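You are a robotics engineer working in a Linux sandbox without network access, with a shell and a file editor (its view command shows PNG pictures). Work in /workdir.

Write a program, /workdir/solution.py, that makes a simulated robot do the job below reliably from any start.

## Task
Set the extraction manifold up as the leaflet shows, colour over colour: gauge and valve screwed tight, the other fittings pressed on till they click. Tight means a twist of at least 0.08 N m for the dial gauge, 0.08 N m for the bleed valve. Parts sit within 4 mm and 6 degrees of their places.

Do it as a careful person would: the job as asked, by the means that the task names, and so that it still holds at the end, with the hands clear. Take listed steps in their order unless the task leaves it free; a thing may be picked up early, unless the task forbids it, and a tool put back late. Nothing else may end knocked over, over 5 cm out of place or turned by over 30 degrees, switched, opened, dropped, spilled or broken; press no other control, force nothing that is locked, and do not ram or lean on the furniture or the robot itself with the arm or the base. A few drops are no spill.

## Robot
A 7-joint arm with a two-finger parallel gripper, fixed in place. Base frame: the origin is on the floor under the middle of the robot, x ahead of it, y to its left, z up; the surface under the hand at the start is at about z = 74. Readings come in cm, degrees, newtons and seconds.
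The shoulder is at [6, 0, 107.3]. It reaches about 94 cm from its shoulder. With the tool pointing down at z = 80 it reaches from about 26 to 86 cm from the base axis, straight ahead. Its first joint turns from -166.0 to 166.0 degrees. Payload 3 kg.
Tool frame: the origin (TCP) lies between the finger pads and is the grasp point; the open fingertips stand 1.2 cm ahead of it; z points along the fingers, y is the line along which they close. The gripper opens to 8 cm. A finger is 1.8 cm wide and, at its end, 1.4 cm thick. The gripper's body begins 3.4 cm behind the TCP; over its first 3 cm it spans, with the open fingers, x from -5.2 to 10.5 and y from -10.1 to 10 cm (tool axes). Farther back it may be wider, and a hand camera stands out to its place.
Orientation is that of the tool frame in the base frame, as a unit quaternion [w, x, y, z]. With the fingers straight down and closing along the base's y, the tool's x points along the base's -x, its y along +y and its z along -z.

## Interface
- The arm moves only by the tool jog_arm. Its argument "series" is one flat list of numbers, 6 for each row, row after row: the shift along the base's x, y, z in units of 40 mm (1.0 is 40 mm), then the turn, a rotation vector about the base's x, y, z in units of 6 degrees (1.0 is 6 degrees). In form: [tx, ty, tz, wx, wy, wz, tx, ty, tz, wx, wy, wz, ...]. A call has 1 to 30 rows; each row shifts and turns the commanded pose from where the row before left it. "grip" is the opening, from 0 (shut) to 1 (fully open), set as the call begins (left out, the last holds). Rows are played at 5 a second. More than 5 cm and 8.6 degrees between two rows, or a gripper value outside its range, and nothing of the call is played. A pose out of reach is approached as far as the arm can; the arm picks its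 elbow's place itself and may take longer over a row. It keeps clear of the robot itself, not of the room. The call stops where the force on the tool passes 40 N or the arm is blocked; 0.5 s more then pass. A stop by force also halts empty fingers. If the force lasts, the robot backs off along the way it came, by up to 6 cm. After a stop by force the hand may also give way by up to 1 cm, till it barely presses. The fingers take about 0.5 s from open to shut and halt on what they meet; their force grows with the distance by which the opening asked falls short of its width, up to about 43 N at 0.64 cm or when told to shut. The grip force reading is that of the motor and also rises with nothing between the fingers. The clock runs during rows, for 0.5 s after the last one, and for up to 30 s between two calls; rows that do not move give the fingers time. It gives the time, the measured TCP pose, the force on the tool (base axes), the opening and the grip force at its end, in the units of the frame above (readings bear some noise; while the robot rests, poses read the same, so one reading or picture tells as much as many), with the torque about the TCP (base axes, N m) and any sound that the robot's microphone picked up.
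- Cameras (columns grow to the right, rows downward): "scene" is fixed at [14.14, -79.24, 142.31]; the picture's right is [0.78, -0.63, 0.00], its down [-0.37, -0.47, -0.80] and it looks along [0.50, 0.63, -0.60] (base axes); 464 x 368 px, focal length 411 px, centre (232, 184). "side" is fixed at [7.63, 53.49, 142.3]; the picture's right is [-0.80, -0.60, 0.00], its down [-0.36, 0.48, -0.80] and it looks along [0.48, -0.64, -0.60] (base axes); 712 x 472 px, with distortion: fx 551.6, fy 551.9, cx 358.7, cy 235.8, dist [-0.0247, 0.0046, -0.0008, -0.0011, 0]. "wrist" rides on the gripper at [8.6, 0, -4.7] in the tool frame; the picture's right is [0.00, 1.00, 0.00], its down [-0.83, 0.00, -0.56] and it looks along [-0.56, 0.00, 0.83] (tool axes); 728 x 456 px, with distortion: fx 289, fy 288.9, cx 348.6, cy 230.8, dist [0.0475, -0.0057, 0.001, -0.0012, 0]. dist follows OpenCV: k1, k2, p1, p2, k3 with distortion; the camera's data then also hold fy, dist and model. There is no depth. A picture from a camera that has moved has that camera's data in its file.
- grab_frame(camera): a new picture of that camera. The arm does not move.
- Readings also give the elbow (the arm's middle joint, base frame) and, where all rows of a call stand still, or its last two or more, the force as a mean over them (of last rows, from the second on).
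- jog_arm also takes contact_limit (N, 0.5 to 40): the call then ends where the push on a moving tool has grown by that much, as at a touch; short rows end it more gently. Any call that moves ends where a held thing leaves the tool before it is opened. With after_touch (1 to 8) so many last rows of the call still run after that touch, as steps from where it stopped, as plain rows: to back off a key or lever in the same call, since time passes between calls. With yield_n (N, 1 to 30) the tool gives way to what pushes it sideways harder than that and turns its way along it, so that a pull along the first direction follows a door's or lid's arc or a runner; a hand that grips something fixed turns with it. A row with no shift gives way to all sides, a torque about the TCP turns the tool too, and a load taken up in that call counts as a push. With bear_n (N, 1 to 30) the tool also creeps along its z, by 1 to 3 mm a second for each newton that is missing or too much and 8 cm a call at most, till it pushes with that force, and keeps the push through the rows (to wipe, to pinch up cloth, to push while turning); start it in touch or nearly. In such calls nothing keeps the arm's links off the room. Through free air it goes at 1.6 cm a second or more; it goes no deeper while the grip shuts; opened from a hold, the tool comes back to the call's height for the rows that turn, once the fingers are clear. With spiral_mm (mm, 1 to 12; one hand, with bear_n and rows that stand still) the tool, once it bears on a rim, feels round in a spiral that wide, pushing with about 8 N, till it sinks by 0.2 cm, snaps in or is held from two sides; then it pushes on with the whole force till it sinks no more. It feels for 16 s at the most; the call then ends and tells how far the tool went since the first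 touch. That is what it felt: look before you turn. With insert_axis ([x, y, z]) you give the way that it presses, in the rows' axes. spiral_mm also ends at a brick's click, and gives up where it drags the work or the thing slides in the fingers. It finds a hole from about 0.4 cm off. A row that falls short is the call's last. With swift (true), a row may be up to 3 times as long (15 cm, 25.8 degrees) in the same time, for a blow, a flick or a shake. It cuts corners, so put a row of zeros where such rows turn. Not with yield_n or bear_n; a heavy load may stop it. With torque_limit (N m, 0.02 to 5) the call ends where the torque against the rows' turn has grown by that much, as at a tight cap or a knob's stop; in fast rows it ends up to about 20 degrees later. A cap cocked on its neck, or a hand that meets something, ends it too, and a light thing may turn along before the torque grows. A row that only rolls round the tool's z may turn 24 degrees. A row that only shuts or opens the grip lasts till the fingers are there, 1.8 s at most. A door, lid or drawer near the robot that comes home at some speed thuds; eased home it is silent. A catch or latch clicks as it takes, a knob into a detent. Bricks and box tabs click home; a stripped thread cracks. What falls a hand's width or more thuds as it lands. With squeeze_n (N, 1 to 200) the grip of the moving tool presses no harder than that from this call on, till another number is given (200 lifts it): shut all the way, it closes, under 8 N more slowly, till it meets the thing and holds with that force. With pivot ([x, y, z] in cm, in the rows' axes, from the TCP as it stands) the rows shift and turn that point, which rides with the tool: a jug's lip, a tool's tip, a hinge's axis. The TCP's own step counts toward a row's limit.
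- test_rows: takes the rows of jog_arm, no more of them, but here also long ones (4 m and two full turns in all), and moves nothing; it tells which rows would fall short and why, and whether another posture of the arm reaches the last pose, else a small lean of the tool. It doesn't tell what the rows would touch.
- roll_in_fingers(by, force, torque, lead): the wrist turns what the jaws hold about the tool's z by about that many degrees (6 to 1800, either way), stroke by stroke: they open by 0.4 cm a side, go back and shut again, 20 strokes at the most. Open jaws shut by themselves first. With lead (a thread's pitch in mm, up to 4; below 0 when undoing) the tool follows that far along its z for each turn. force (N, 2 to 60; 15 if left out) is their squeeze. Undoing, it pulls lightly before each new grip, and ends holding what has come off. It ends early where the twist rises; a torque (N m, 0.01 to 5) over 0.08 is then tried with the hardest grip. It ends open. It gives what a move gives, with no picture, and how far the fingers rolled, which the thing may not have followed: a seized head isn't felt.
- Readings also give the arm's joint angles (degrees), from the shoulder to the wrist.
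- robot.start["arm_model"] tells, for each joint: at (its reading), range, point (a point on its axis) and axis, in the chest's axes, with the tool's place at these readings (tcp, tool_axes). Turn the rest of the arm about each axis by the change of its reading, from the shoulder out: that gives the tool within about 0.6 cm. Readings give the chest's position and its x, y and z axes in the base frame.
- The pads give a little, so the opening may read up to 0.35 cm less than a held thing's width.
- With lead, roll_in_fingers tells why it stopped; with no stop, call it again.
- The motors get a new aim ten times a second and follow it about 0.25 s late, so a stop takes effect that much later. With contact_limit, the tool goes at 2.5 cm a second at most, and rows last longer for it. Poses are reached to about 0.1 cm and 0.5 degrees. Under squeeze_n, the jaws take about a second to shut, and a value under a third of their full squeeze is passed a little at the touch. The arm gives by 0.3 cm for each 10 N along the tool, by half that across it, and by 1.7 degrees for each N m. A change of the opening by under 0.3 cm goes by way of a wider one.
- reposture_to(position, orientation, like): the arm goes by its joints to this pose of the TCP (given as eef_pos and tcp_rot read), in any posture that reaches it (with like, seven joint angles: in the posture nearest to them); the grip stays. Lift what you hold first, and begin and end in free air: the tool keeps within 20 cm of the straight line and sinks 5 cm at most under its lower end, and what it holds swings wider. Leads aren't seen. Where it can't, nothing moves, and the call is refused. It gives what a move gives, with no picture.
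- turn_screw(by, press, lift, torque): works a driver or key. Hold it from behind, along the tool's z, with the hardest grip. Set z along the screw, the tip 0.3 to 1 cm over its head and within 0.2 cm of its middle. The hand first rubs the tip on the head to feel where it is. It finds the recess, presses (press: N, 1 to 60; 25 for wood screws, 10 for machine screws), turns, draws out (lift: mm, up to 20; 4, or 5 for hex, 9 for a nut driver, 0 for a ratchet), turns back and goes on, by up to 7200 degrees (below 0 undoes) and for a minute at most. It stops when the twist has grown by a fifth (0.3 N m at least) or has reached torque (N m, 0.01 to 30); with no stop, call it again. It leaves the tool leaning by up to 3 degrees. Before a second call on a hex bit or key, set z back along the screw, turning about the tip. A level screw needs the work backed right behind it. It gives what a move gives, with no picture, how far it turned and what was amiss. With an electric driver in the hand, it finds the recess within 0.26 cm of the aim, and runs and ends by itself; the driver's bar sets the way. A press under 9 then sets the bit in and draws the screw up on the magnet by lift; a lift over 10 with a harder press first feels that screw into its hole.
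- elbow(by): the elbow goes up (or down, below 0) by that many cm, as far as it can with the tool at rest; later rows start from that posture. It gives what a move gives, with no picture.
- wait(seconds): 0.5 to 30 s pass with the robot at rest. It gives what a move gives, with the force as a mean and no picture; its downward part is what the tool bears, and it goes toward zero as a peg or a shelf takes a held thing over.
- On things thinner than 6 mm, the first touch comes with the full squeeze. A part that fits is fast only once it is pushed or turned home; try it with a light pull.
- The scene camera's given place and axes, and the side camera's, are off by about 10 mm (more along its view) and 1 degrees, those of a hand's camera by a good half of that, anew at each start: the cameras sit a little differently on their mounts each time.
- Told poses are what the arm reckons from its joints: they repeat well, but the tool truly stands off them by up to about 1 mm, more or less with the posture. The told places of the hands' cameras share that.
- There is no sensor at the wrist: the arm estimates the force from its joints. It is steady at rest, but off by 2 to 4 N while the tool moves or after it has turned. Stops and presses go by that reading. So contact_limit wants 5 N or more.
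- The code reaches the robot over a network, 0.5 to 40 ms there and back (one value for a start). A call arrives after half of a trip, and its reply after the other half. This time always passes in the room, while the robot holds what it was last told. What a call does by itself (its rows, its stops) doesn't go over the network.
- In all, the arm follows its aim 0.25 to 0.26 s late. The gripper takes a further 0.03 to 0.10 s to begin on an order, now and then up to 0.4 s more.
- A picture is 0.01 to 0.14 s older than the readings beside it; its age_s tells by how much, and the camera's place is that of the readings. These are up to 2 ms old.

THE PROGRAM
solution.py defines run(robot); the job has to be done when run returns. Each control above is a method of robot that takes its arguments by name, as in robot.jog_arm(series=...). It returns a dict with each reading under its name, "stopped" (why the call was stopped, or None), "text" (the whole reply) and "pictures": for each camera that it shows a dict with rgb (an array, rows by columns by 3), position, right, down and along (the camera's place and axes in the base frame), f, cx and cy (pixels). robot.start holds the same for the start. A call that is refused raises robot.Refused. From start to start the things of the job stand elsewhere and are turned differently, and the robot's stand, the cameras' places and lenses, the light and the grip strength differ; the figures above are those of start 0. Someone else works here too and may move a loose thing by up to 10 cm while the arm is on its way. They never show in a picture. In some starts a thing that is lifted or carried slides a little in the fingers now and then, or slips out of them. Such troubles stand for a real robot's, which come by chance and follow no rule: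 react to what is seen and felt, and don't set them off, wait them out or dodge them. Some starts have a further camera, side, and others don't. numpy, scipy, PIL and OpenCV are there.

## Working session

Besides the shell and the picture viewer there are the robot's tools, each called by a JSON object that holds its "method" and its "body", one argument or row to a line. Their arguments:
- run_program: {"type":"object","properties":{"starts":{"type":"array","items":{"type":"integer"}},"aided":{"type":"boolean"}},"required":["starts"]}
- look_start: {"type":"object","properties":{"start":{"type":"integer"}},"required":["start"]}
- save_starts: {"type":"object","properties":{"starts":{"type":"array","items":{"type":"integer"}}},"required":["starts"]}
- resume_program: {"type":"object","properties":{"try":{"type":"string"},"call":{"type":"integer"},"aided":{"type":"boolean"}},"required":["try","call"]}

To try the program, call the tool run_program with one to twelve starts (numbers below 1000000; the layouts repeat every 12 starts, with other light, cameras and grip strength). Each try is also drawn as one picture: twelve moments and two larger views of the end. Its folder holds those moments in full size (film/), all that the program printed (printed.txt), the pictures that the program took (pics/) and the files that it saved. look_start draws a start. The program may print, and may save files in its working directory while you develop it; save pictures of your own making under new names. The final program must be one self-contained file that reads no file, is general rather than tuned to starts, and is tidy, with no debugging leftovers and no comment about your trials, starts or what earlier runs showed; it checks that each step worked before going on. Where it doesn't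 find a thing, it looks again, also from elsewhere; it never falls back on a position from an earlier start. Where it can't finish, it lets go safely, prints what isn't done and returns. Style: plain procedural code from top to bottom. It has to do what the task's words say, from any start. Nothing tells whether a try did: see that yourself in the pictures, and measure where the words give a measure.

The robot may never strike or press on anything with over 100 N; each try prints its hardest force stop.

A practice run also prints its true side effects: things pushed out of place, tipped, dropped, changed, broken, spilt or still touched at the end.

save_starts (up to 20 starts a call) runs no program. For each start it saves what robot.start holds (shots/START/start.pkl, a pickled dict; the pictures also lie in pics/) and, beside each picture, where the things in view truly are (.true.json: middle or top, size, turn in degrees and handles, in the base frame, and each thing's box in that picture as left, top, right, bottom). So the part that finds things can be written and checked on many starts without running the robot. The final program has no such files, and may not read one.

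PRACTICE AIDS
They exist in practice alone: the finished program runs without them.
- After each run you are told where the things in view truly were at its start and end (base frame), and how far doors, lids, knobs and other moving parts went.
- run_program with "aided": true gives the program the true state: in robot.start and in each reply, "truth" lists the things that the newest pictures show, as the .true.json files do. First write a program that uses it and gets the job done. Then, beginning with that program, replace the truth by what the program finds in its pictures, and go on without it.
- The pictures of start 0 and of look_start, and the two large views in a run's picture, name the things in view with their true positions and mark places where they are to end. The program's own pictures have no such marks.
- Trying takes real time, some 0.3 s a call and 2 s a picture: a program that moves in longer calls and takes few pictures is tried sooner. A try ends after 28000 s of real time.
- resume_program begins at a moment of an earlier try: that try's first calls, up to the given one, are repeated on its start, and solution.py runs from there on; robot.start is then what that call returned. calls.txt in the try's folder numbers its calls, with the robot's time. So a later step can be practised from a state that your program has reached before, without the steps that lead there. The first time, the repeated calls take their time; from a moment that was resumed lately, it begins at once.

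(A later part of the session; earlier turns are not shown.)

View /workdir/runs/057_start19/film.png

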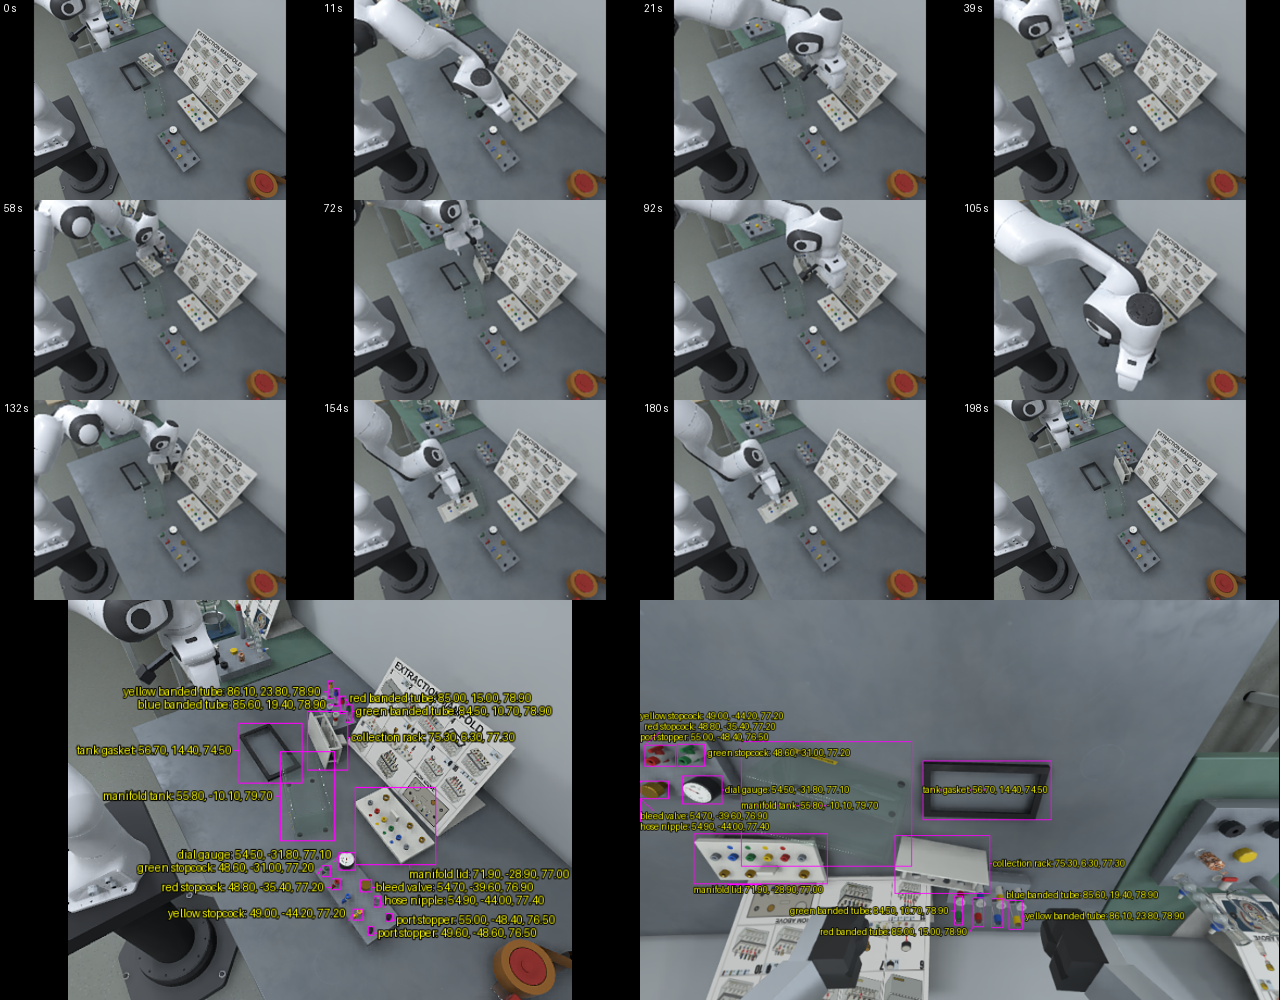

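```bash
cd /workdir && wc -l src/*.py && cat dev/mk.sh && cat src/h_job.py
```

```text
   15 src/a_head.py
   85 src/b_models.py
  115 src/c_geom.py
  215 src/d_fit.py
   98 src/e_search.py
  191 src/f_arm.py
  200 src/g_look.py
  311 src/g_stray.py
  624 src/h_job.py
 1854 total
#!/bin/bash
cd /workdir; cat src/*.py "$@" > solution.py
# ---------------------------------------------------------------- the steps of the leaflet

def add(name, solids, marks=(), base=None, slot=(0, 0, 0)):
    """marks: the paints by which a part is found if it goes astray; base, slot: where it stands at first."""
    thing = make_thing(name, solids, None, IN_SLOT if base else ON_BENCH)
    thing.marks, thing.base, thing.slot = marks, base, pose(slot)
    world.things.append(thing)
    return thing


def holds_at(point, width, yaws, leans=(0, 7, 14, 21), firm=True):
    """Grasps on an upright part that is so thick between the fingers, the plainest first.
    A grasp that is not firm serves only to take the part out of a tight spot."""
    return [Record(pose=hand_pose(point, yaw, lean), width=width, firm=firm) for lean in leans for yaw in yaws]


def edge_holds(x, y, z, width):
    """Grasps across the four edges of a plate, for a big part that has fallen on its side."""
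    edges = [flat_pose(0, 0, z, way) @ pose((0, -out, 0), turn("x", 90))
             for way, out in ((0, y), (180, y), (90, x), (270, x))]
    return [Record(pose=edge @ hand_pose((0, 0, 0), yaw), width=width, firm=False)
            for edge in edges for yaw in (90, -90)]


def make_step(part, way, holder, seat, depth, grasps, play, neck=None, ends=None, squeeze=200):
    """seat: the part's place in its holder's frame; depth: how far it goes in on the way there.
    play: by how much the fingers open wider than the part, to take it and to let it go.
    neck: how far from its tip a small part is taken when it lies.
    ends, for a round part: the ways that the hand may be turned on the holder."""
    return Record(part=part, way=way, holder=holder, seat=pose(seat), depth=depth, grasps=grasps, play=play,
                  neck=neck, ends=ends, squeeze=squeeze, point=grasps[0].pose[:3, 3], big=part.big,
                  lever=part.name.endswith("stopcock"), home=None, misses=[], stuck=False)


def leaflet_steps():
    """Lists the things on the bench, and what is to be done with them in the leaflet's order."""
    lid, rack, gasket = add("lid", LID, ["green"]), add("rack", RACK, ["green"]), add("gasket", GASKET, ["black"])
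    tank, tray, stand, leaflet = add("tank", TANK), add("tray", TRAY), add("stand", STAND), add("leaflet", LEAFLET)
    leaflet.lean = pose(rot=turn("x", -LEAFLET_LEAN))
    leaflet.slack = slack_about(leaflet.lean, (1, 1, 0.2, 1, 0.2, 4))
    any_way, outward, across, along = (0, 90, -90, 45, -45), (0, 20, -20, 40, -40), (90, -90), (0, 180)

    grasps = holds_at((0, 1.35, 8.7), 0.99, across, (0,))
    for width, yaws in (4.35, along), (0.99, across):
        grasps += holds_at((0, 1.35, 8.7), width, yaws, (0, -15, -30, -45, 25), False)
    grasps += holds_at((0, 1.35, 8.7), 4.35, along, (-70,), False) + holds_at((0, 1.35, 8.7), 4.35, (0,), (-90,), False)
    grasps += edge_holds(7.5, 3.1, 2.3, 4.65)
    steps = [make_step(rack, lower, tank, (0, 0, 1.0), 10.4, grasps, (2.4, 1.4))]
    for colour, x in zip(("red", "green", "blue", "yellow"), (-6.6, -2.2, 2.2, 6.6)):
        part = add(f"{colour} tube", tube(colour), [colour], stand, (x, 2.4, 0.6))
        steps.append(make_step(part, drop_in, rack, (ROW_X[colour], ROW_Y, 0.35), 4.3,
                               holds_at((0, 0, 8.2), 1.56, outward), (1.25, 0.35), 7.9, (0,), squeeze=20))
    grasps = [grasp for x in (2.5, 1.0, -0.5) for grasp in holds_at((x, -5.0, 1.8), 1.21, across, (0,))]
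    for x, y, yaws in (0, 5, across), (0, -5, across), (10.25, 0, along), (-10.25, 0, along):
        grasps += holds_at((x, y, 1.8), 1.21, yaws, (0, -25), False)
    steps.append(make_step(gasket, hook_over, tank, (0, 0, 10.8), 0.6, grasps, (2.2, 1.2)))
    grasps = holds_at((-0.15, 0.98, 5.35), 0.99, across, (0,))
    grasps += holds_at((-1.1, 1.0, 5.35), 3.15, along, (0, -15, -30, 15), False) + edge_holds(9.7, 4.4, 3.2, 2.4)
    steps.append(make_step(lid, hook_in, gasket, (0, 0, -1.6), 2.65, grasps, (0.7, 0.6)))
    gauge = add("gauge", GAUGE, ["black", "white"], tray, (-7.8, 2.7, 1.2))
    steps.append(make_step(gauge, screw, lid, (-7.2, 2.8, 3.8), 0.8, holds_at((0, 0, 3.1), 4.05, any_way, (0,)),
                           (1.45, 1.45), 2.9, outward, squeeze=30))
    valve = add("valve", VALVE, ["brass"], tray, (0, 2.7, 1.2))
    steps.append(make_step(valve, screw, lid, (3.4, 2.8, 3.8), 0.8, holds_at((0, 0, 3.5), 2.31, any_way, (0,)),
                           (1.3, 1.3), 2.9, outward, squeeze=30))
    nipple = add("nipple", NIPPLE, ["brass"], tray, (4.4, 2.7, 1.2))
    nipple.slack = (0.04, 0.04, 0.03, 0.3, 0.3, 1)
    steps.append(make_step(nipple, press, lid, (8.4, 2.8, 3.9), 0.7, holds_at((0, 0, 2.9), 1.34, any_way),
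                           (1.45, 0.85), 2.6, any_way))
    for name, y, x in (("left stopper", -2.7, -8.0), ("right stopper", 2.7, 8.0)):
        steps.append(make_step(add(name, STOPPER, ["black"], tray, (8.8, y, 1.3)), press, lid, (x, ROW_Y, 3.9), 0.7,
                               holds_at((0, 0, 2.15), 1.12, any_way), (1.7, 0.8), 2.05, any_way))
    for colour, x in zip(COLOURS, (-8.8, -4.4, 0, 4.4)):
        part = add(f"{colour} stopcock", stopcock(colour), [colour], tray, (x, -2.7, 1.3))
        part.slack = (0.3, 0.3, 0.05, 1, 1, 1)
        grasps = holds_at((0, -0.42, 3.0), 2.25, across) + holds_at((0, -0.42, 3.3), 2.25, across, (0,))
        grasps += holds_at((0, 0, 3.6), 1.13, along, (0, 7))
        steps.append(make_step(part, press, lid, (ROW_X[colour], ROW_Y, 3.9), 0.7, grasps, (1.25, 0.43), 2.9))
    for colour, x in zip(COLOURS, (-6.6, -2.2, 2.2, 6.6)):
        part = add(f"{colour} cartridge", cartridge(colour), [colour], stand, (x, -2.4, 0.6))
        steps.append(make_step(part, press, lid, (ROW_X[colour], ROW_Y, 7.2), 0.7, holds_at((0, 0, 5.6), 1.45, outward),
                               (1.85, 1.55), 5.2, across))
    return steps


# ---------------------------------------------------------------- choosing a grasp

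ALL_ROUND = sorted(range(-165, 181, 15), key=abs)
LEANS = (-40, -35, -25, -15, 0, 15, 22)


def upright(thing, point):
    """The thing's pose, set upright about one of its points."""
    return flat_pose(*apply(thing.pose, point), yaw_of(thing.pose)) @ pose(np.negative(point))


def stands(step):
    return step.big or tilt_of(step.part.pose) < 30


def rest_of(step):
    """The part's pose where it rests. A slight tilt is the picture's own error."""
    slight = tilt_of(step.part.pose) < (4 if step.part.astray else 8)
    return upright(step.part, step.point) if slight else step.part.pose


def seat_of(step, spin=0):
    return spun(upright(step.holder, step.seat[:3, 3]) @ step.seat, spin)


def slant(grasp):
    """The angle between the fingers and the part's axis."""
    return 180 - tilt_of(grasp)


def slanted(grasp):
    return slant(grasp) > 27


def sidelong(step, grasp):
    """Tells whether the grasp is one for a big part that lies on its side."""
    return step.big and slant(grasp) > 50


def askew(step, grasp):
    """Tells whether the part must be taken anew before it is made fast: a screw is turned about the fingers'
    axis, and a lever points the right way only if the fingers have squared it."""
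    if step.lever:
        return slanted(grasp) or min(abs(grasp[:2, 1])) > 0.1
    return step.way is screw and slant(grasp) > 3


def shortfall(step, grasp):
    """How far above its seat a tube is let go: the hand has no room to go deeper."""
    return 0 if step.way is not drop_in else 2.2 if slanted(grasp) else 0.45


def best_spin(step, grasp, width):
    """The turn of the part in its seat that leaves the hand enough room, or else the most, and that room."""
    yaw = np.degrees(np.arctan2(-grasp[1, 1], -grasp[0, 1]))
    ends = ALL_ROUND if slanted(grasp) and not step.big else step.ends
    spins = [end - yaw for end in ends] if ends else [0]
    tools = [raised(seat_of(step, spin) @ grasp, shortfall(step, grasp)) for spin in spins]
    rooms = [min(0.3, room_at(tool, width + step.play[1], step.part)) for tool in tools]
    best = int(np.argmax(rooms - 0.1 * np.linspace(0, 1, len(rooms))))
    return spins[best], rooms[best]


def reaching_down(step, point, yaw, lean):
    """A tool pose at a point of a fallen part, whose fingers close level: across the part at yaw 0."""
    along = step.part.pose[:3, 0 if tilt_of(step.part.pose) > 160 else 2]
    rot = turn("z", np.degrees(np.arctan2(along[1], along[0])) + yaw) @ turn("y", -lean) @ DOWN
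    return pose(apply(step.part.pose, point), rot)


def level_grasp(step, tool, width, firm):
    """The grasp at this tool pose, raised till the fingertips are clear of what the part lies on."""
    tips = apply(tool, finger_points(width + step.play[0]))
    spare = max(tool[2, 3], apply(step.part.pose, (0, 0, step.neck / 2))[2]) - 0.3 - tips[:, 2].min()
    lift = 0
    for _ in range(3):
        lift = min(spare, lift + max(0, 0.11 - clearance(tips + (0, 0, lift), step.part)))
    return Record(pose=inverse(step.part.pose) @ raised(tool, lift), width=width, firm=firm)


def neck_grasps(step):
    """Grasps across a fallen part's neck. Those that point most nearly along the part come first."""
    yaws = range(0, 360, 30 if tilt_of(step.part.pose) > 160 and not step.lever else 180)
    tools = [reaching_down(step, (*step.point[:2], step.neck), yaw, lean) for yaw in yaws for lean in LEANS]
    return sorted((level_grasp(step, tool, step.grasps[0].width, True) for tool in tools),
                  key=lambda grasp: slant(grasp.pose))


def makeshift_grasps(step):
    """Grasps anywhere on a fallen part and at any angle, good enough to lift it out of a tight spot."""
    skin, grasps = skin_of(step.part), []
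    for yaw, lean, share, aside in product(sorted(range(0, 360, 20), key=lambda yaw: -abs(np.cos(np.radians(yaw)))),
                                           (0, -30, 20), (0.6, 0.95, 0.3), (0, 0.55, -0.55)):
        tool = reaching_down(step, (0, 0, share * skin[:, 2].max()), yaw, lean) @ pose((aside, 0, 0))
        points = apply(inverse(tool) @ step.part.pose, skin)
        between = points[(abs(points[:, 0]) < 1.0) & (points[:, 2] < 1.2), 1]
        if len(between) and 0.9 < np.ptp(between) < 8 - step.play[0]:
            tool = tool @ pose((0, (between.min() + between.max()) / 2, 0))
            grasps.append(level_grasp(step, tool, np.ptp(between), False))
    return grasps


def merit_of(step, grasp):
    """The room that the grasp leaves where the part rests. A grasp that has missed before counts less."""
    tool = rest_of(step) @ grasp.pose
    room = room_at(tool, grasp.width + step.play[0], step.part)
    misses = sum(close(tool, miss, 0.6, 4) for miss in step.misses)
    if sidelong(step, grasp.pose):
        room = min(room, (52 - slant(tool)) / 10)
    return (min(0.3, room) if stands(step) else 3 * min(0.08, room)) - 0.5 * misses


def merit_at_end(step, grasp):
    """The room that the grasp leaves where it takes the part. A grasp that calls for a second one counts less."""
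    if sidelong(step, grasp.pose):
        return 0
    if not grasp.firm:
        room = room_at(step.home @ grasp.pose, grasp.width + step.play[1], step.part)
        return min(0.3, room) - (5 if close(step.home, step.part.pose, 1, 5) else 0.5)
    return max(-0.5, best_spin(step, grasp.pose, grasp.width)[1] if slant(grasp.pose) < 78 else -1)


def best_grasp(step):
    """The plainest grasp that leaves enough room at both ends of the way, or else the one that leaves most."""
    best, most, roomiest = None, -np.inf, -np.inf
    for rank, grasp in enumerate(step.grasps if stands(step) else neck_grasps(step)):
        merit = merit_of(step, grasp)
        if merit - 0.015 * rank + 0.3 > most:
            total = merit - 0.015 * rank + merit_at_end(step, grasp)
            if total > most:
                best, most, roomiest = grasp, total, merit
    if stands(step) or roomiest > 0:
        return best
    return max([best] + makeshift_grasps(step), key=lambda grasp: merit_of(step, grasp))


# ---------------------------------------------------------------- picking a part up

HOVER = 4.5


def still_there(step, view, close_up):
    """Finds the part anew. Tells whether it is still where it was. Only a close picture shows that a part is
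    missing from its slot: from afar, steel is faint against the tray."""
    part, before = step.part, step.part.pose
    if step.big and not part.astray:
        return stays(part, view)
    if part.base:
        sort_by_colour(part.base, view, part.base.pose)
        if not seen(part.base, view):
            spotted(part.base, view)
    if (seen(part, view, None if part.base else ASTRAY, FAINT if part.base else 0.3)
            or part.astray and fills_outline(part, view, part.pose)):
        if step.lever and stands(step):
            twist = difference(part.pose, lever_pose(part, view, ALL_ROUND))[5]
            part.pose = spun(part.pose, twist * (abs(twist) > 8))
    elif part.base and not stays(part.base, view):
        return False
    elif close_up:
        find_stray(part)
        return False
    return close(before, part.pose, 0.8, 8)


def short_of(step, grasp, distance):
    """The tool pose so far short of the grasp: along the part's axis, or above a small part that lies,
    or along the fingers for a big one."""
    rest = rest_of(step)
    if sidelong(step, grasp.pose):
        return rest @ grasp.pose @ pose((0, 0, -distance))
    return pose(distance * rest[:3, 2] if stands(step) else (0, 0, distance)) @ rest @ grasp.pose


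def hover_over(step):
    """Brings the open fingers just above the part, and returns the grasp to take it with."""
    part = step.part
    for _ in range(5):
        grasp = best_grasp(step)
        grip = (grasp.width + step.play[0]) / 8
        if ((part.astray or still_there(step, look_down_from(rest_of(step) @ grasp.pose, grip=grip), False))
                and still_there(step, look_from(short_of(step, grasp, HOVER), grip=grip), True)):
            return grasp if stands(step) else best_grasp(step)
    raise Trouble(f"the {part.name} does not stay in one place")


def pick(step, grasp):
    part, target, clear = step.part, rest_of(step) @ grasp.pose, short_of(step, grasp, 3)
    step.misses.append(target)
    travel(short_of(step, grasp, HOVER - 1))
    touched = move(target, pace=0.35, contact_limit=10)
    if touched and arm.pose[2, 3] > target[2, 3] + 0.2 or not close(arm.pose, target, 0.35, 2):
        raise Trouble(f"the fingers did not get round the {part.name}")
    if arm.pose[2, 3] > target[2, 3] + 0.12:  # a finger rests on something, and would drop as it shuts
        move(raised(arm.pose, 0.03))
    lag = step_pose(difference(target, arm.pose) * (1, 0, 1, 0, 1, 0))
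< truncated lines 294-316 >
...ts plug
        fits = [fitted(part, view, guess, slack) for guess in guesses]
        turned = fits[int(fits[1][1] > fits[0][1] + 0.1)][0]
        if abs(difference(part.pose, turned)[5]) > 4.7:
            part.pose, arm.hold, arm.width = turned, inverse(tool) @ turned, arm.opening
    square = pose(rot=turn("y", np.degrees(np.arctan2(-arm.hold[0, 2], -arm.hold[2, 2]))))
    hold = inverse(square) @ arm.hold
    slack = slack_about(hold, (0.3, 0.05, 0.2, 0.5, 4, 3) if step.big else (0.06, 0.1, 0.4, 0.05, 2, 1))
    where, support = fitted(part, view, part.pose, slack)
    if support < 0.55:
        for slide in 0.5, 1.0, -0.5:
            other, better = fitted(part, view, part.pose @ pose((0, 0, -slide)), slack)
            if better > max(support + 0.2, 0.6):
                where, support = other, better
    if support > BORNE_OUT:
        change = difference(np.eye(4), inverse(tool @ square) @ where @ inverse(hold))
        if not step.big:
            change[abs(change) < (0.2, np.inf, 0.17, np.inf, 3, np.inf)] = 0
        arm.hold = square @ step_pose(change) @ hold
        part.pose = tool @ arm.hold


# ---------------------------------------------------------------- bringing it to its place

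def landmark_of(step):
    """What shows best where the seat is. The tank is of glass, but the rack fits closely in it."""
    return next((rider for rider in riders(step.holder) if rider.name == "rack"), step.holder)


def bring(step):
    """Holds the part just above its seat, and returns the seat as a close picture shows it.
    A big part hides its seat, which was looked at before it was picked up."""
    arrived = np.linalg.norm(arm.held.pose[:2, 3] - seat_of(step)[:2, 3]) < 1
    if not arrived:
        move(raised(arm.aim, 5), pace=2.5)
    for _ in range(4):
        aslant, spin = slanted(inverse(arm.hold)), best_spin(step, inverse(arm.hold), arm.width)[0]
        above = aloft(seat_of(step) @ hand_pose(step.point) if aslant else seat_of(step, spin) @ inverse(arm.hold))
        if not (arrived or step.big or stays(landmark_of(step), look_from(above))):
            continue
        view = look_from(raised(seat_of(step, spin) @ inverse(arm.hold), step.depth + 1.2))
        check_hold(step, view)
        if step.big or aslant or stays(landmark_of(step), view):
            return seat_of(step, spin)
        arrived = False
    raise Trouble(f"the {step.holder.name} does not stay in one place")


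def sink(step, seat, force, beyond):
    """Lowers the part toward its seat till it meets something. Returns how far above the seat it is then."""
    target = seat @ inverse(arm.hold)
    if not close(arm.aim, raised(target, step.depth + 0.4), 0.06, 0.5):
        travel(raised(target, step.depth + 0.4))
    move(raised(target, -beyond), pace=0.4 if step.depth > 2 else 0.2, contact_limit=force)
    return arm.held.pose[2, 3] - seat[2, 3]


def feel_in(step, seat, force, beyond):
    """Lowers the part into the opening. Where it meets the rim, it tries beside that point, chiefly in the
    direction in which a part can slide between the fingers."""
    axes = 0.25 * turn("z", yaw_of(seat @ inverse(arm.hold)))
    inside = 0.53 if step.way is screw else min(step.depth - 0.22, 0.75 + max(0, -beyond))
    shifts = [(0, 0), (1, 0), (-1, 0), (0, 0.8), (0, -0.8), (2, 0), (-2, 0), *np.multiply(CORNERS, (1, 0.8))]
    seats, heights = [pose(axes @ (x, y, 0)) @ seat for x, y in shifts], []
    for guess in seats:
        heights.append(sink(step, guess, force, beyond))
        if heights[-1] < inside or "snap" in arm.told:
            return
    lowest = int(np.argmin(heights))
    if heights[lowest] > min(inside + 0.25, max(heights) - 0.15):
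        raise Trouble(f"the {step.part.name} does not go into its place")
    sink(step, seats[lowest], force, beyond)


def let_go(step, base):
    part, arm.held = arm.held, None
    part.base = base
    set_fingers(arm.width + step.play[1])
    move(arm.aim @ pose((0, 0, -HOVER)) if sidelong(step, inverse(arm.hold)) else raised(arm.aim, HOVER), pace=1.5)


def lower(step, seat):
    """If an end of the rack meets the rim, the rack swivels in the fingers with little force.
    So a picture has to show that it is inside before it goes all the way down."""
    hold, height = arm.hold, sink(step, seat, 10, 0.7 - step.depth)
    check_hold(step, look())
    if height > step.depth - 0.45 or abs(difference(hold, arm.hold)[4]) > 1.8:
        raise Trouble("the rack has met the rim of the tank")
    move(raised(seat, -0.25) @ inverse(hold), pace=0.4, contact_limit=15)
    if arm.held.pose[2, 3] - seat[2, 3] > 0.75:
        raise Trouble("the rack does not go down into the tank")
    let_go(step, step.holder)


def tipped(seat, corner, outward, height, tilts):
    """The tool pose that holds the part tipped down toward its front right corner."""
    tilt = pose(corner, turn("y", tilts[0]) @ turn("x", tilts[1])) @ pose(np.negative(corner))
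    return seat @ pose((outward[0], -outward[1], height)) @ tilt @ inverse(arm.hold)


def hook_over(step, seat):
    """The gasket's lip has only 1 mm to spare round the tank, so it is hooked over one corner first,
    drawn up against the two walls there, and then laid flat."""
    corner = (10.6, -5.35, 0)
    travel(tipped(seat, corner, (0.4, 0.4), 1.2, (1.5, 3)))
    for outward, height, tilts in ((0.4, 0.15, (1.5, 3)), (-0.25, 0.15, (1.5, 3)), (-0.25, 0.25, (0, 0))):
        move(tipped(seat, corner, (outward, outward), height, tilts), pace=0.2, contact_limit=12)
    middle = arm.held.pose @ pose((0.12, -0.12, 0)) @ inverse(arm.hold)
    move(middle, raised(middle, -0.4), pace=0.1, contact_limit=8)
    if arm.held.pose[2, 3] - seat[2, 3] > 0.4:
        raise Trouble("the gasket does not go over the rim")
    let_go(step, step.holder)


def hook_in(step, seat):
    """The lid's legs have as little to spare inside the tank. One leg goes in and is drawn to the end wall,
    then the second; both are drawn to the front wall, and then the other two clear the back."""
    corner = (8.9, -3.65, 0)
    travel(tipped(seat, corner, (-0.35, -0.35), 3.2, (3.5, 9)))
    for outward, tilts in (((-0.35, -0.35), (3.5, 9)), ((0.17, -0.35), (3.5, 9)), ((0.17, -0.35), (0, 9)),
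                           ((0.05, 0.25), (0, 9)), ((0.05, 0.3), (0, 0))):
        move(tipped(seat, corner, outward, 1.7, tilts), pace=0.2, contact_limit=14)
    move(tipped(seat, corner, (0, 0.1), 1.0, (0, 0)), pace=0.2, contact_limit=14)
    move(tipped(seat, corner, (0, 0.1), -0.25, (0, 0)), pace=0.3, contact_limit=15)
    if arm.held.pose[2, 3] - seat[2, 3] > 0.4:
        raise Trouble("the lid does not go into the tank")
    let_go(step, step.holder)


def drop_in(step, seat):
    feel_in(step, seat, 13, -shortfall(step, inverse(arm.hold)))
    let_go(step, step.holder)


def press(step, seat):
    feel_in(step, seat, 14, 0.5)
    if "snap" not in arm.told:
        move(raised(arm.pose, -1.0), pace=0.15, contact_limit=25)
    if "snap" not in arm.told:
        raise Trouble(f"the {step.part.name} did not click")
    move(raised(arm.pose, 0.03))
    let_go(step, step.holder)


def screw(step, seat):
    feel_in(step, seat, 8, 0.0)
    part, arm.held = arm.held, None
    part.base, part.pose = step.holder, seat
    for _ in range(4):
        if "rose to the torque" not in arm.told and arm.opening > 1:
            note(arm.robot.roll_in_fingers(by=1800, force=15, torque=0.12, lead=1.0))
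    arm.aim = arm.pose
    move(raised(arm.aim, HOVER), pace=1.5)
    if "rose to the torque" not in arm.told:
        step.stuck = in_place(step, seat)
        raise Trouble(f"the {part.name} does not get tight")


# ---------------------------------------------------------------- taking a part anew

def set_in(step, seat):
    """Stands the part loosely in its place, from where it can be taken with a better grasp."""
    feel_in(step, seat, 7, -0.38 if step.lever else 0)
    let_go(step, None)
    step.part.pose, step.part.astray = raised(seat_of(step) if step.ends else seat, 0.2), True


def set_down(step, tool, base=None):
    travel(raised(tool, 3))
    move(tool, pace=0.4, contact_limit=8)
    let_go(step, base)


def free_spot(step):
    """The tool pose that lays a small part on the freest spot of the bench, as flat as the hand allows and with
    its top away from the robot."""
    spots = block((44, 64), (-40, 24), (world.level + 2,) * 2, 4)
    spot = max(spots, key=lambda p: min(17, gap(p[None], others(step.part))) - np.hypot(p[0] - 50, p[1] + 8) / 30)
    choices = []
    for yaw in range(0, 360, 30):
        for lean in range(-45, 46, 5):
            tool = pose(spot, turn("z", yaw) @ turn("y", -lean) @ DOWN)
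            where = tool @ arm.hold
            ends = [apply(where, (x, y, z))[2] - radius * np.sin(np.radians(tilt_of(where)))
                    for _, x, y, z0, z1, radius, *_ in step.part.solids for z in (z0, z1)]
            touch = world.level - min(ends)
            hand = np.r_[apply(tool, HAND)[:, 2] - 0.85, apply(tool, finger_points(arm.width))[:, 2] - 0.1]
            lift = max(touch, world.level - hand.min())
            cost = abs(tilt_of(where) - 90) / 15 + lift - touch + abs(np.arctan2(where[1, 2], where[0, 2])) / 2
            choices.append((cost, raised(tool, lift)))
    tools = (tool for _, tool in sorted(choices, key=lambda choice: choice[0]))
    tool = next((tool for tool in tools if room_at(tool, arm.width + step.play[1], step.part) > 0), None)
    if tool is None:
        raise Trouble(f"there is no room to lay the {step.part.name} down")
    return tool


def righting_spot(step):
    """The tool pose that sets a big part on one edge at a free spot, so nearly upright that it tips onto its feet."""
    grasp, (length, width) = inverse(arm.hold), step.part.solids[:, 5:7].max(0)
    axis = np.cross((0, 0, 1), grasp[:3, 2])
    tilted = step_pose(np.r_[0, 0, 0, (slant(grasp) - 47) * axis / np.linalg.norm(axis)])
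    tilted = raised(tilted, -apply(tilted, skin_of(step.part))[:, 2].min())
    footprint = block((-length, length), (-width, width), (1, 1), 2)

    def merit(place):
        tool = place @ tilted @ grasp
        if abs(tool[:2, 2] @ tool[:2, 3]) > 0.4 * np.hypot(*tool[:2, 3]):  # the wrist leans best to the side
            return -np.inf
        room = room_at(tool, arm.width + step.play[1], step.part)
        awkward = abs(place[0, 3] - 56) / 20 + abs(wrap(yaw_of(place) + 120)) / 120
        return 5 * min(0.3, room) + min(5, gap(apply(place, footprint), others(step.part))) - awkward

    spots = block((44, 72), (-40, 24), (world.level,) * 2, 4)
    return max((flat_pose(*spot, yaw) for spot in spots for yaw in range(0, 360, 30)), key=merit) @ tilted @ grasp


def lay_down(step):
    grasp = inverse(arm.hold)
    set_down(step, righting_spot(step) if sidelong(step, grasp) else step.home @ grasp if step.big else free_spot(step))
    find_stray(step.part)


# ---------------------------------------------------------------- the whole job

def in_place(step, seat):
    """Tells whether a picture shows the part in its seat."""
    part = step.part
    part.pose, part.astray = seat, False
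    from_afar = step.big or slanted(inverse(arm.hold))
    view = look_from(raised(seat_of(step) @ hand_pose(step.point), 10)) if from_afar else look()
    slack = (0.3, 0.3, 0.3, 2, 2, 2) if step.big else (0.05, 0.05, 0.4, 1, 1, 3)
    shown = seen(part, view, slack, BORNE_OUT if step.big else FAINT)
    return (shown or step.way is drop_in and colour_share(part, view, seat) > 0.6) and close(seat, part.pose, 0.45, 5)


def sight_seat(step):
    """Looks at a big part's seat while the hand is still empty."""
    for _ in range(4):
        above = flat_pose(*step.holder.pose[:2, 3], world.level, yaw_of(step.holder.pose)) @ hand_pose((0, -5, 25), 90)
        if stays(landmark_of(step), look_down_from(above, grip=1)):
            return
    raise Trouble(f"the {step.holder.name} does not stay in one place")


def attempt(step):
    """Takes the part to its place, or to where it can be grasped better. Tells whether the step is done."""
    if arm.held is None:
        if step.part.near is not None:
            find_stray(step.part)
        if step.big and np.linalg.norm(step.part.pose[:2, 3] - step.holder.pose[:2, 3]) > 18:
            sight_seat(step)
        grasp, seat, where = hover_over(step), seat_of(step), step.part.pose
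        if step.big and close(seat, where, 0.25, 1.2):
            return True
        if step.way is drop_in and close(spun(seat, yaw_of(inverse(seat) @ where)), where, 0.4, 5):
            return True
        pick(step, grasp)
    grasp = inverse(arm.hold)
    if not arm.firm or slant(grasp) > 78 or slant(grasp) > 60 and best_spin(step, grasp, arm.width)[1] < 0:
        lay_down(step)
        return False
    seat = bring(step)
    if step.lever:  # it cannot be turned any more once it has clicked
        check_hold(step, look_from(raised(seat, step.depth + 0.4) @ inverse(arm.hold)))
    if askew(step, inverse(arm.hold)):
        set_in(step, seat)
        return False
    step.way(step, seat)
    if not in_place(step, seat):
        raise Trouble(f"the {step.part.name} is not seen in its place")
    return True


def mount(step):
    part, failures, step.home = step.part, 0, step.part.pose
    for _ in range(12):
        arm.told, done = "", False
        try:
            done = attempt(step)
        except Trouble as trouble:
            print(f"Trouble: {trouble}.")
            failures = failures + 1 if arm.held else 0
            if failures >= (2 if step.big else 3):  # it may not sit in the fingers as it seems to
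                failures, arm.firm = 0, False
        if not done and ("snap" in arm.told or "rose to the torque" in arm.told):  # pulling would lift the lid
            if arm.held:
                let_go(step, step.holder)
            part.pose, done = seat_of(step), True
        if done:
            part.base, part.astray = step.holder, False
            return
        if step.stuck:
            break
        if part.base is step.holder:
            part.base, part.astray = None, True
    raise Trouble(f"the {part.name} could not be put in its place")


def withdraw(step, rest):
    """Puts back what the hand still holds, and takes the hand clear of everything."""
    try:
        if arm.held:
            set_down(step, arm.source[1] @ inverse(arm.hold), arm.source[0])
        travel(above_all(rest))
    except (Trouble, arm.robot.Refused) as trouble:
        print(f"The hand may not be clear: {trouble}.")


def run(robot):
    arm.robot = robot
    note(robot.start)
    rest = arm.aim = arm.pose
    steps, done = leaflet_steps(), 0
    try:
        survey(world.things[0])
        for step in steps:
            mount(step)
            done += 1
    except (Trouble, robot.Refused) as trouble:
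        print(f"Stopped: {trouble}. Not done: {', '.join(step.part.name for step in steps[done:])}.")
    withdraw(steps[min(done, len(steps) - 1)], rest)
```

```bash
cd /workdir && cat src/f_arm.py && sed -n 285,320p src/h_job.py
```

```text
# ---------------------------------------------------------------- moving the arm

SHOULDER = np.array([6.0, 0.0, 107.3])
REST = [[0.0] * 6]
arm = Record(robot=None, pose=None, aim=None, opening=8.0, joints=None, told="",
             held=None, hold=None, width=0.0, firm=True, source=None)
world = Record(things=[], level=74.0)


class Trouble(Exception):
    """A step did not go as it should."""


def told_pose(reply):
    w, x, y, z = reply["tcp_rot"]
    return pose(reply["eef_pos"], Rotation.from_quat([x, y, z, w]).as_matrix())


def note(reply):
    arm.pose, arm.opening, arm.joints = told_pose(reply), reply["grip_width"], reply["joint angles"]
    arm.told += reply.get("text", "")
    if arm.held:
        arm.held.pose = arm.pose @ arm.hold
    return reply


def rows_between(a, b, pace):
    shift = b[:3, 3] - a[:3, 3]
    twist = Rotation.from_matrix(b[:3, :3] @ a[:3, :3].T).as_rotvec(degrees=True)
    n = int(max(1, np.ceil(np.linalg.norm(shift) / pace), np.ceil(np.linalg.norm(twist) / 7)))
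    return [[*shift / 4 / n, *twist / 6 / n]] * n


def move(*targets, pace=4.0, **options):
    """Moves the tool through the poses, pace cm a row. Tells whether a contact limit ended the move."""
    rows = sum((rows_between(a, b, pace) + REST for a, b in zip((arm.aim,) + targets, targets)), [])
    stopped = None
    while rows and not stopped:
        stopped = note(arm.robot.jog_arm(series=np.ravel(rows[:30]).tolist(), **options))["stopped"]
        rows = rows[30:]
    lag = difference(targets[-1], arm.pose)
    if stopped or np.linalg.norm(lag[:3]) > 1:
        arm.aim = arm.pose
    else:
        arm.aim = targets[-1] @ step_pose(lag * (0 if "contact_limit" in options else 0.3))
    if arm.held and arm.opening < 0.5:  # the search for it begins below the hand and where it came from
        part, arm.held = arm.held, None
        part.near, (part.base, part.pose) = np.r_[part.pose[:2, 3], world.level], arm.source
        raise Trouble(f"the {part.name} slipped out of the fingers")
    if stopped and "contact_limit" not in options:
        raise Trouble(f"the arm was {stopped}")
    return bool(stopped)


def set_fingers(opening, squeeze=200):
    note(arm.robot.jog_arm(series=REST[0] * 2, grip=opening / 8, squeeze_n=squeeze))


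def hand_pose(point, yaw=0, lean=0):
    """A tool pose in a thing's frame. At yaw 0 the camera is at the thing's front and the fingers close
    along its length; lean lowers the camera's side."""
    return pose(point, turn("z", 90 + yaw) @ turn("y", -lean) @ DOWN)


def heading(tool):
    """The hand's turn about the vertical; 0 with its camera toward the robot."""
    turned = np.arctan2(-tool[0, 1], tool[1, 1]) - np.arctan2(tool[1, 3], tool[0, 3])
    return wrap(np.degrees(turned) - 45) + 45


def wrist_of(tool):
    """The point where the axes of the wrist meet."""
    inward = np.cross((-tool[1, 3], tool[0, 3], 0), tool[:3, 2])
    return tool[:3, 3] - 20.7 * tool[:3, 2] + 8.8 * inward / np.linalg.norm(inward)


def overreach(tool):
    """By how much the wrist would be too far from the shoulder."""
    return np.linalg.norm(wrist_of(tool) - SHOULDER) - 70.8


def within_reach(tool):
    """The pose, drawn toward the robot as far as need be."""
    while overreach(tool) > 0 and np.hypot(*tool[:2, 3]) > 40:
        tool = pose(np.r_[-0.5 * tool[:2, 3] / np.hypot(*tool[:2, 3]), 0]) @ tool
    return tool


def block(x, y, z, step):
    axes = [np.linspace(low, high, int(np.ceil((high - low) / step)) + 1) for low, high in (x, y, z)]
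    return np.stack(np.meshgrid(*axes), -1).reshape(-1, 3)


HAND = np.vstack([block((-5.2, 3.4), (-10.1, 10.1), (-11, -3.4), 1.1), block((3.4, 10.6), (-3, 3), (-11, -3.4), 1.1),
                  block((-7, 7), (-7, 7), (-27, -11), 3.5)])


def finger_points(opening):
    half = opening / 2
    finger = np.vstack([block((-0.9, 0.9), (half, half + 1.4), (0, 1.2), 0.45),
                        block((-1, 1), (half, half + 1.7), (-1, -0.4), 0.5),
                        block((-1.1, 1.1), (half + 0.3, half + 2.6), (-3.4, -1.6), 0.6)])
    return np.vstack([finger, finger * (1, -1, 1)])


def gap(points, things):
    """The smallest distance from the points to one of the things."""
    least = 30
    for thing in things:
        p, s = apply(inverse(thing.pose), points)[:, None], thing.solids
        size = np.max(np.hypot(abs(s[:, 1]) + s[:, 5], abs(s[:, 2]) + s[:, 6]) + s[:, 4])
        p = p[np.linalg.norm(p[:, 0], axis=1) < size + least]
        if len(p):
            dx, dy = abs(p[..., 0] - s[:, 1]), abs(p[..., 1] - s[:, 2])
            side = np.where(s[:, 0] == 1, np.hypot(dx, dy) - s[:, 5], np.maximum(dx - s[:, 5], dy - s[:, 6]))
            least = min(least, np.maximum(side, np.maximum(s[:, 3] - p[..., 2], p[..., 2] - s[:, 4])).min())
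    return least


def others(*left_out):
    return [thing for thing in world.things if thing.pose is not None and all(thing is not x for x in left_out)]


def clearance(points, part):
    """The smallest distance from the points to the bench or to anything on it but the part."""
    return min(points[:, 2].min() - world.level, gap(points, others(part)))


def room_at(tool, opening, part):
    """How much room there is to spare with the tool at this pose: below 0 it is too tight or too far."""
    if not -130 < heading(tool) < 215:
        return -20
    reach = -max(overreach(tool), overreach(raised(tool, 9)))
    if reach < -0.5:
        return 3 * reach
    return min(3 * reach, clearance(apply(tool, HAND), part) - 0.8, clearance(wrist_of(tool)[None], part) - 8,
               clearance(apply(tool, finger_points(opening)), part))


def aloft(tool):
    """The pose at the height where the hand and what it holds pass over everything on the bench."""
    points = np.vstack([HAND, finger_points(8)])
    if arm.held:
        points = np.vstack([points, *corners_of(make_thing("load", arm.held.solids, arm.hold))])
    tops = [corners_of(thing)[..., 2].max() for thing in others(arm.held) if thing.name != "leaflet"]
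    top = max(tops + [world.level + 11.5])
    return raised(tool, top + 2.5 - apply(tool, points)[:, 2].min())


def above_all(tool):
    return raised(tool, max(0, aloft(tool)[2, 3] - tool[2, 3]))


def approach(target, **options):
    if move(target, pace=2.5, contact_limit=15, **options):
        raise Trouble("the hand met something on its way")


def travel(target, **options):
    """Goes to the target over the top of everything. A new opening of the fingers waits till they are up."""
    height = max(aloft(arm.aim)[2, 3], aloft(target)[2, 3])
    start, end = (within_reach(raised(m, max(0, height - m[2, 3]))) for m in (arm.aim, target))
    if np.linalg.norm(start[:2, 3] - end[:2, 3]) < 1 and np.linalg.norm(difference(arm.aim, target)[3:]) < 8:
        approach(target, **options)
        return
    swing = heading(end) - heading(start)
    halfway = pose((start[:3, 3] + end[:3, 3]) / 2, turn("z", swing / 2) @ start[:3, :3])
    if options and start[2, 3] > arm.aim[2, 3] + 0.1:
        move(start)
    move(*[start] * int(start[2, 3] > arm.aim[2, 3] + 0.3), *[halfway] * int(abs(swing) > 130), end, **options)
    if not close(arm.aim, end, 1, 5):  # a row that falls short ends the call
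        approach(end)
    if np.linalg.norm(end[:3, 3] - target[:3, 3]) > 0.05:
        approach(target)


def untwist():
    """The arm picks its own posture, and where it is nearly straight the shoulder or the wrist may turn half round.
    Going on from there, it would meet the end of its range. So it goes back to its first posture."""
    if (abs(arm.joints[2]) > 65 or abs(arm.joints[4]) > 100) and arm.held is None:
        first = arm.robot.start
        spot = raised(above_all(told_pose(first)), 5)
        travel(spot)
        try:
            note(arm.robot.reposture_to(position=spot[:3, 3].tolist(), orientation=list(first["tcp_rot"]),
                                        like=list(first["joint angles"])))
        except arm.robot.Refused:
            note(arm.robot.elbow(by=30))
        arm.aim = arm.pose


        if not step.big and width < 0.5:
            find_stray(part)
        raise Trouble(f"the fingers closed to {width} cm, which is not the {part.name}")
    step.misses.pop()
    arm.held, arm.width, arm.hold, arm.source = part, width, inverse(grasp.pose @ lag), (part.base, part.pose)
    arm.firm, part.base, part.astray = grasp.firm, None, part.astray and slanted(grasp.pose)
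    if "snap" in arm.told:
        raise Trouble(f"the {part.name} clicked home as the fingers took it")
    move(clear, pace=1.5)
    check_hold(step, look())


def check_hold(step, view):
    """Measures how the part sits in the fingers: it may have slid, swivelled or twisted between them.
    On a small part, slight changes are the picture's own error."""
    part, tool = arm.held, tool_of(view)
    if step.lever and not slanted(inverse(arm.hold)):
        guesses = part.pose, lever_pose(part, view, ALL_ROUND[:7], (0, 0.4, 0.8, 1.2))
        slack = slack_about(pose((0, 0.42, -2.2)), (0.06, 0.1, 0.3, 3, 1, 20))  # it can rock on the end of its plug
        fits = [fitted(part, view, guess, slack) for guess in guesses]
        turned = fits[int(fits[1][1] > fits[0][1] + 0.1)][0]
        if abs(difference(part.pose, turned)[5]) > 4.7:
            part.pose, arm.hold, arm.width = turned, inverse(tool) @ turned, arm.opening
    square = pose(rot=turn("y", np.degrees(np.arctan2(-arm.hold[0, 2], -arm.hold[2, 2]))))
    hold = inverse(square) @ arm.hold
    slack = slack_about(hold, (0.3, 0.05, 0.2, 0.5, 4, 3) if step.big else (0.06, 0.1, 0.4, 0.05, 2, 1))
    where, support = fitted(part, view, part.pose, slack)
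    if support < 0.55:
        for slide in 0.5, 1.0, -0.5:
            other, better = fitted(part, view, part.pose @ pose((0, 0, -slide)), slack)
            if better > max(support + 0.2, 0.6):
                where, support = other, better
    if support > BORNE_OUT:
        change = difference(np.eye(4), inverse(tool @ square) @ where @ inverse(hold))
        if not step.big:
            change[abs(change) < (0.2, np.inf, 0.17, np.inf, 3, np.inf)] = 0
```

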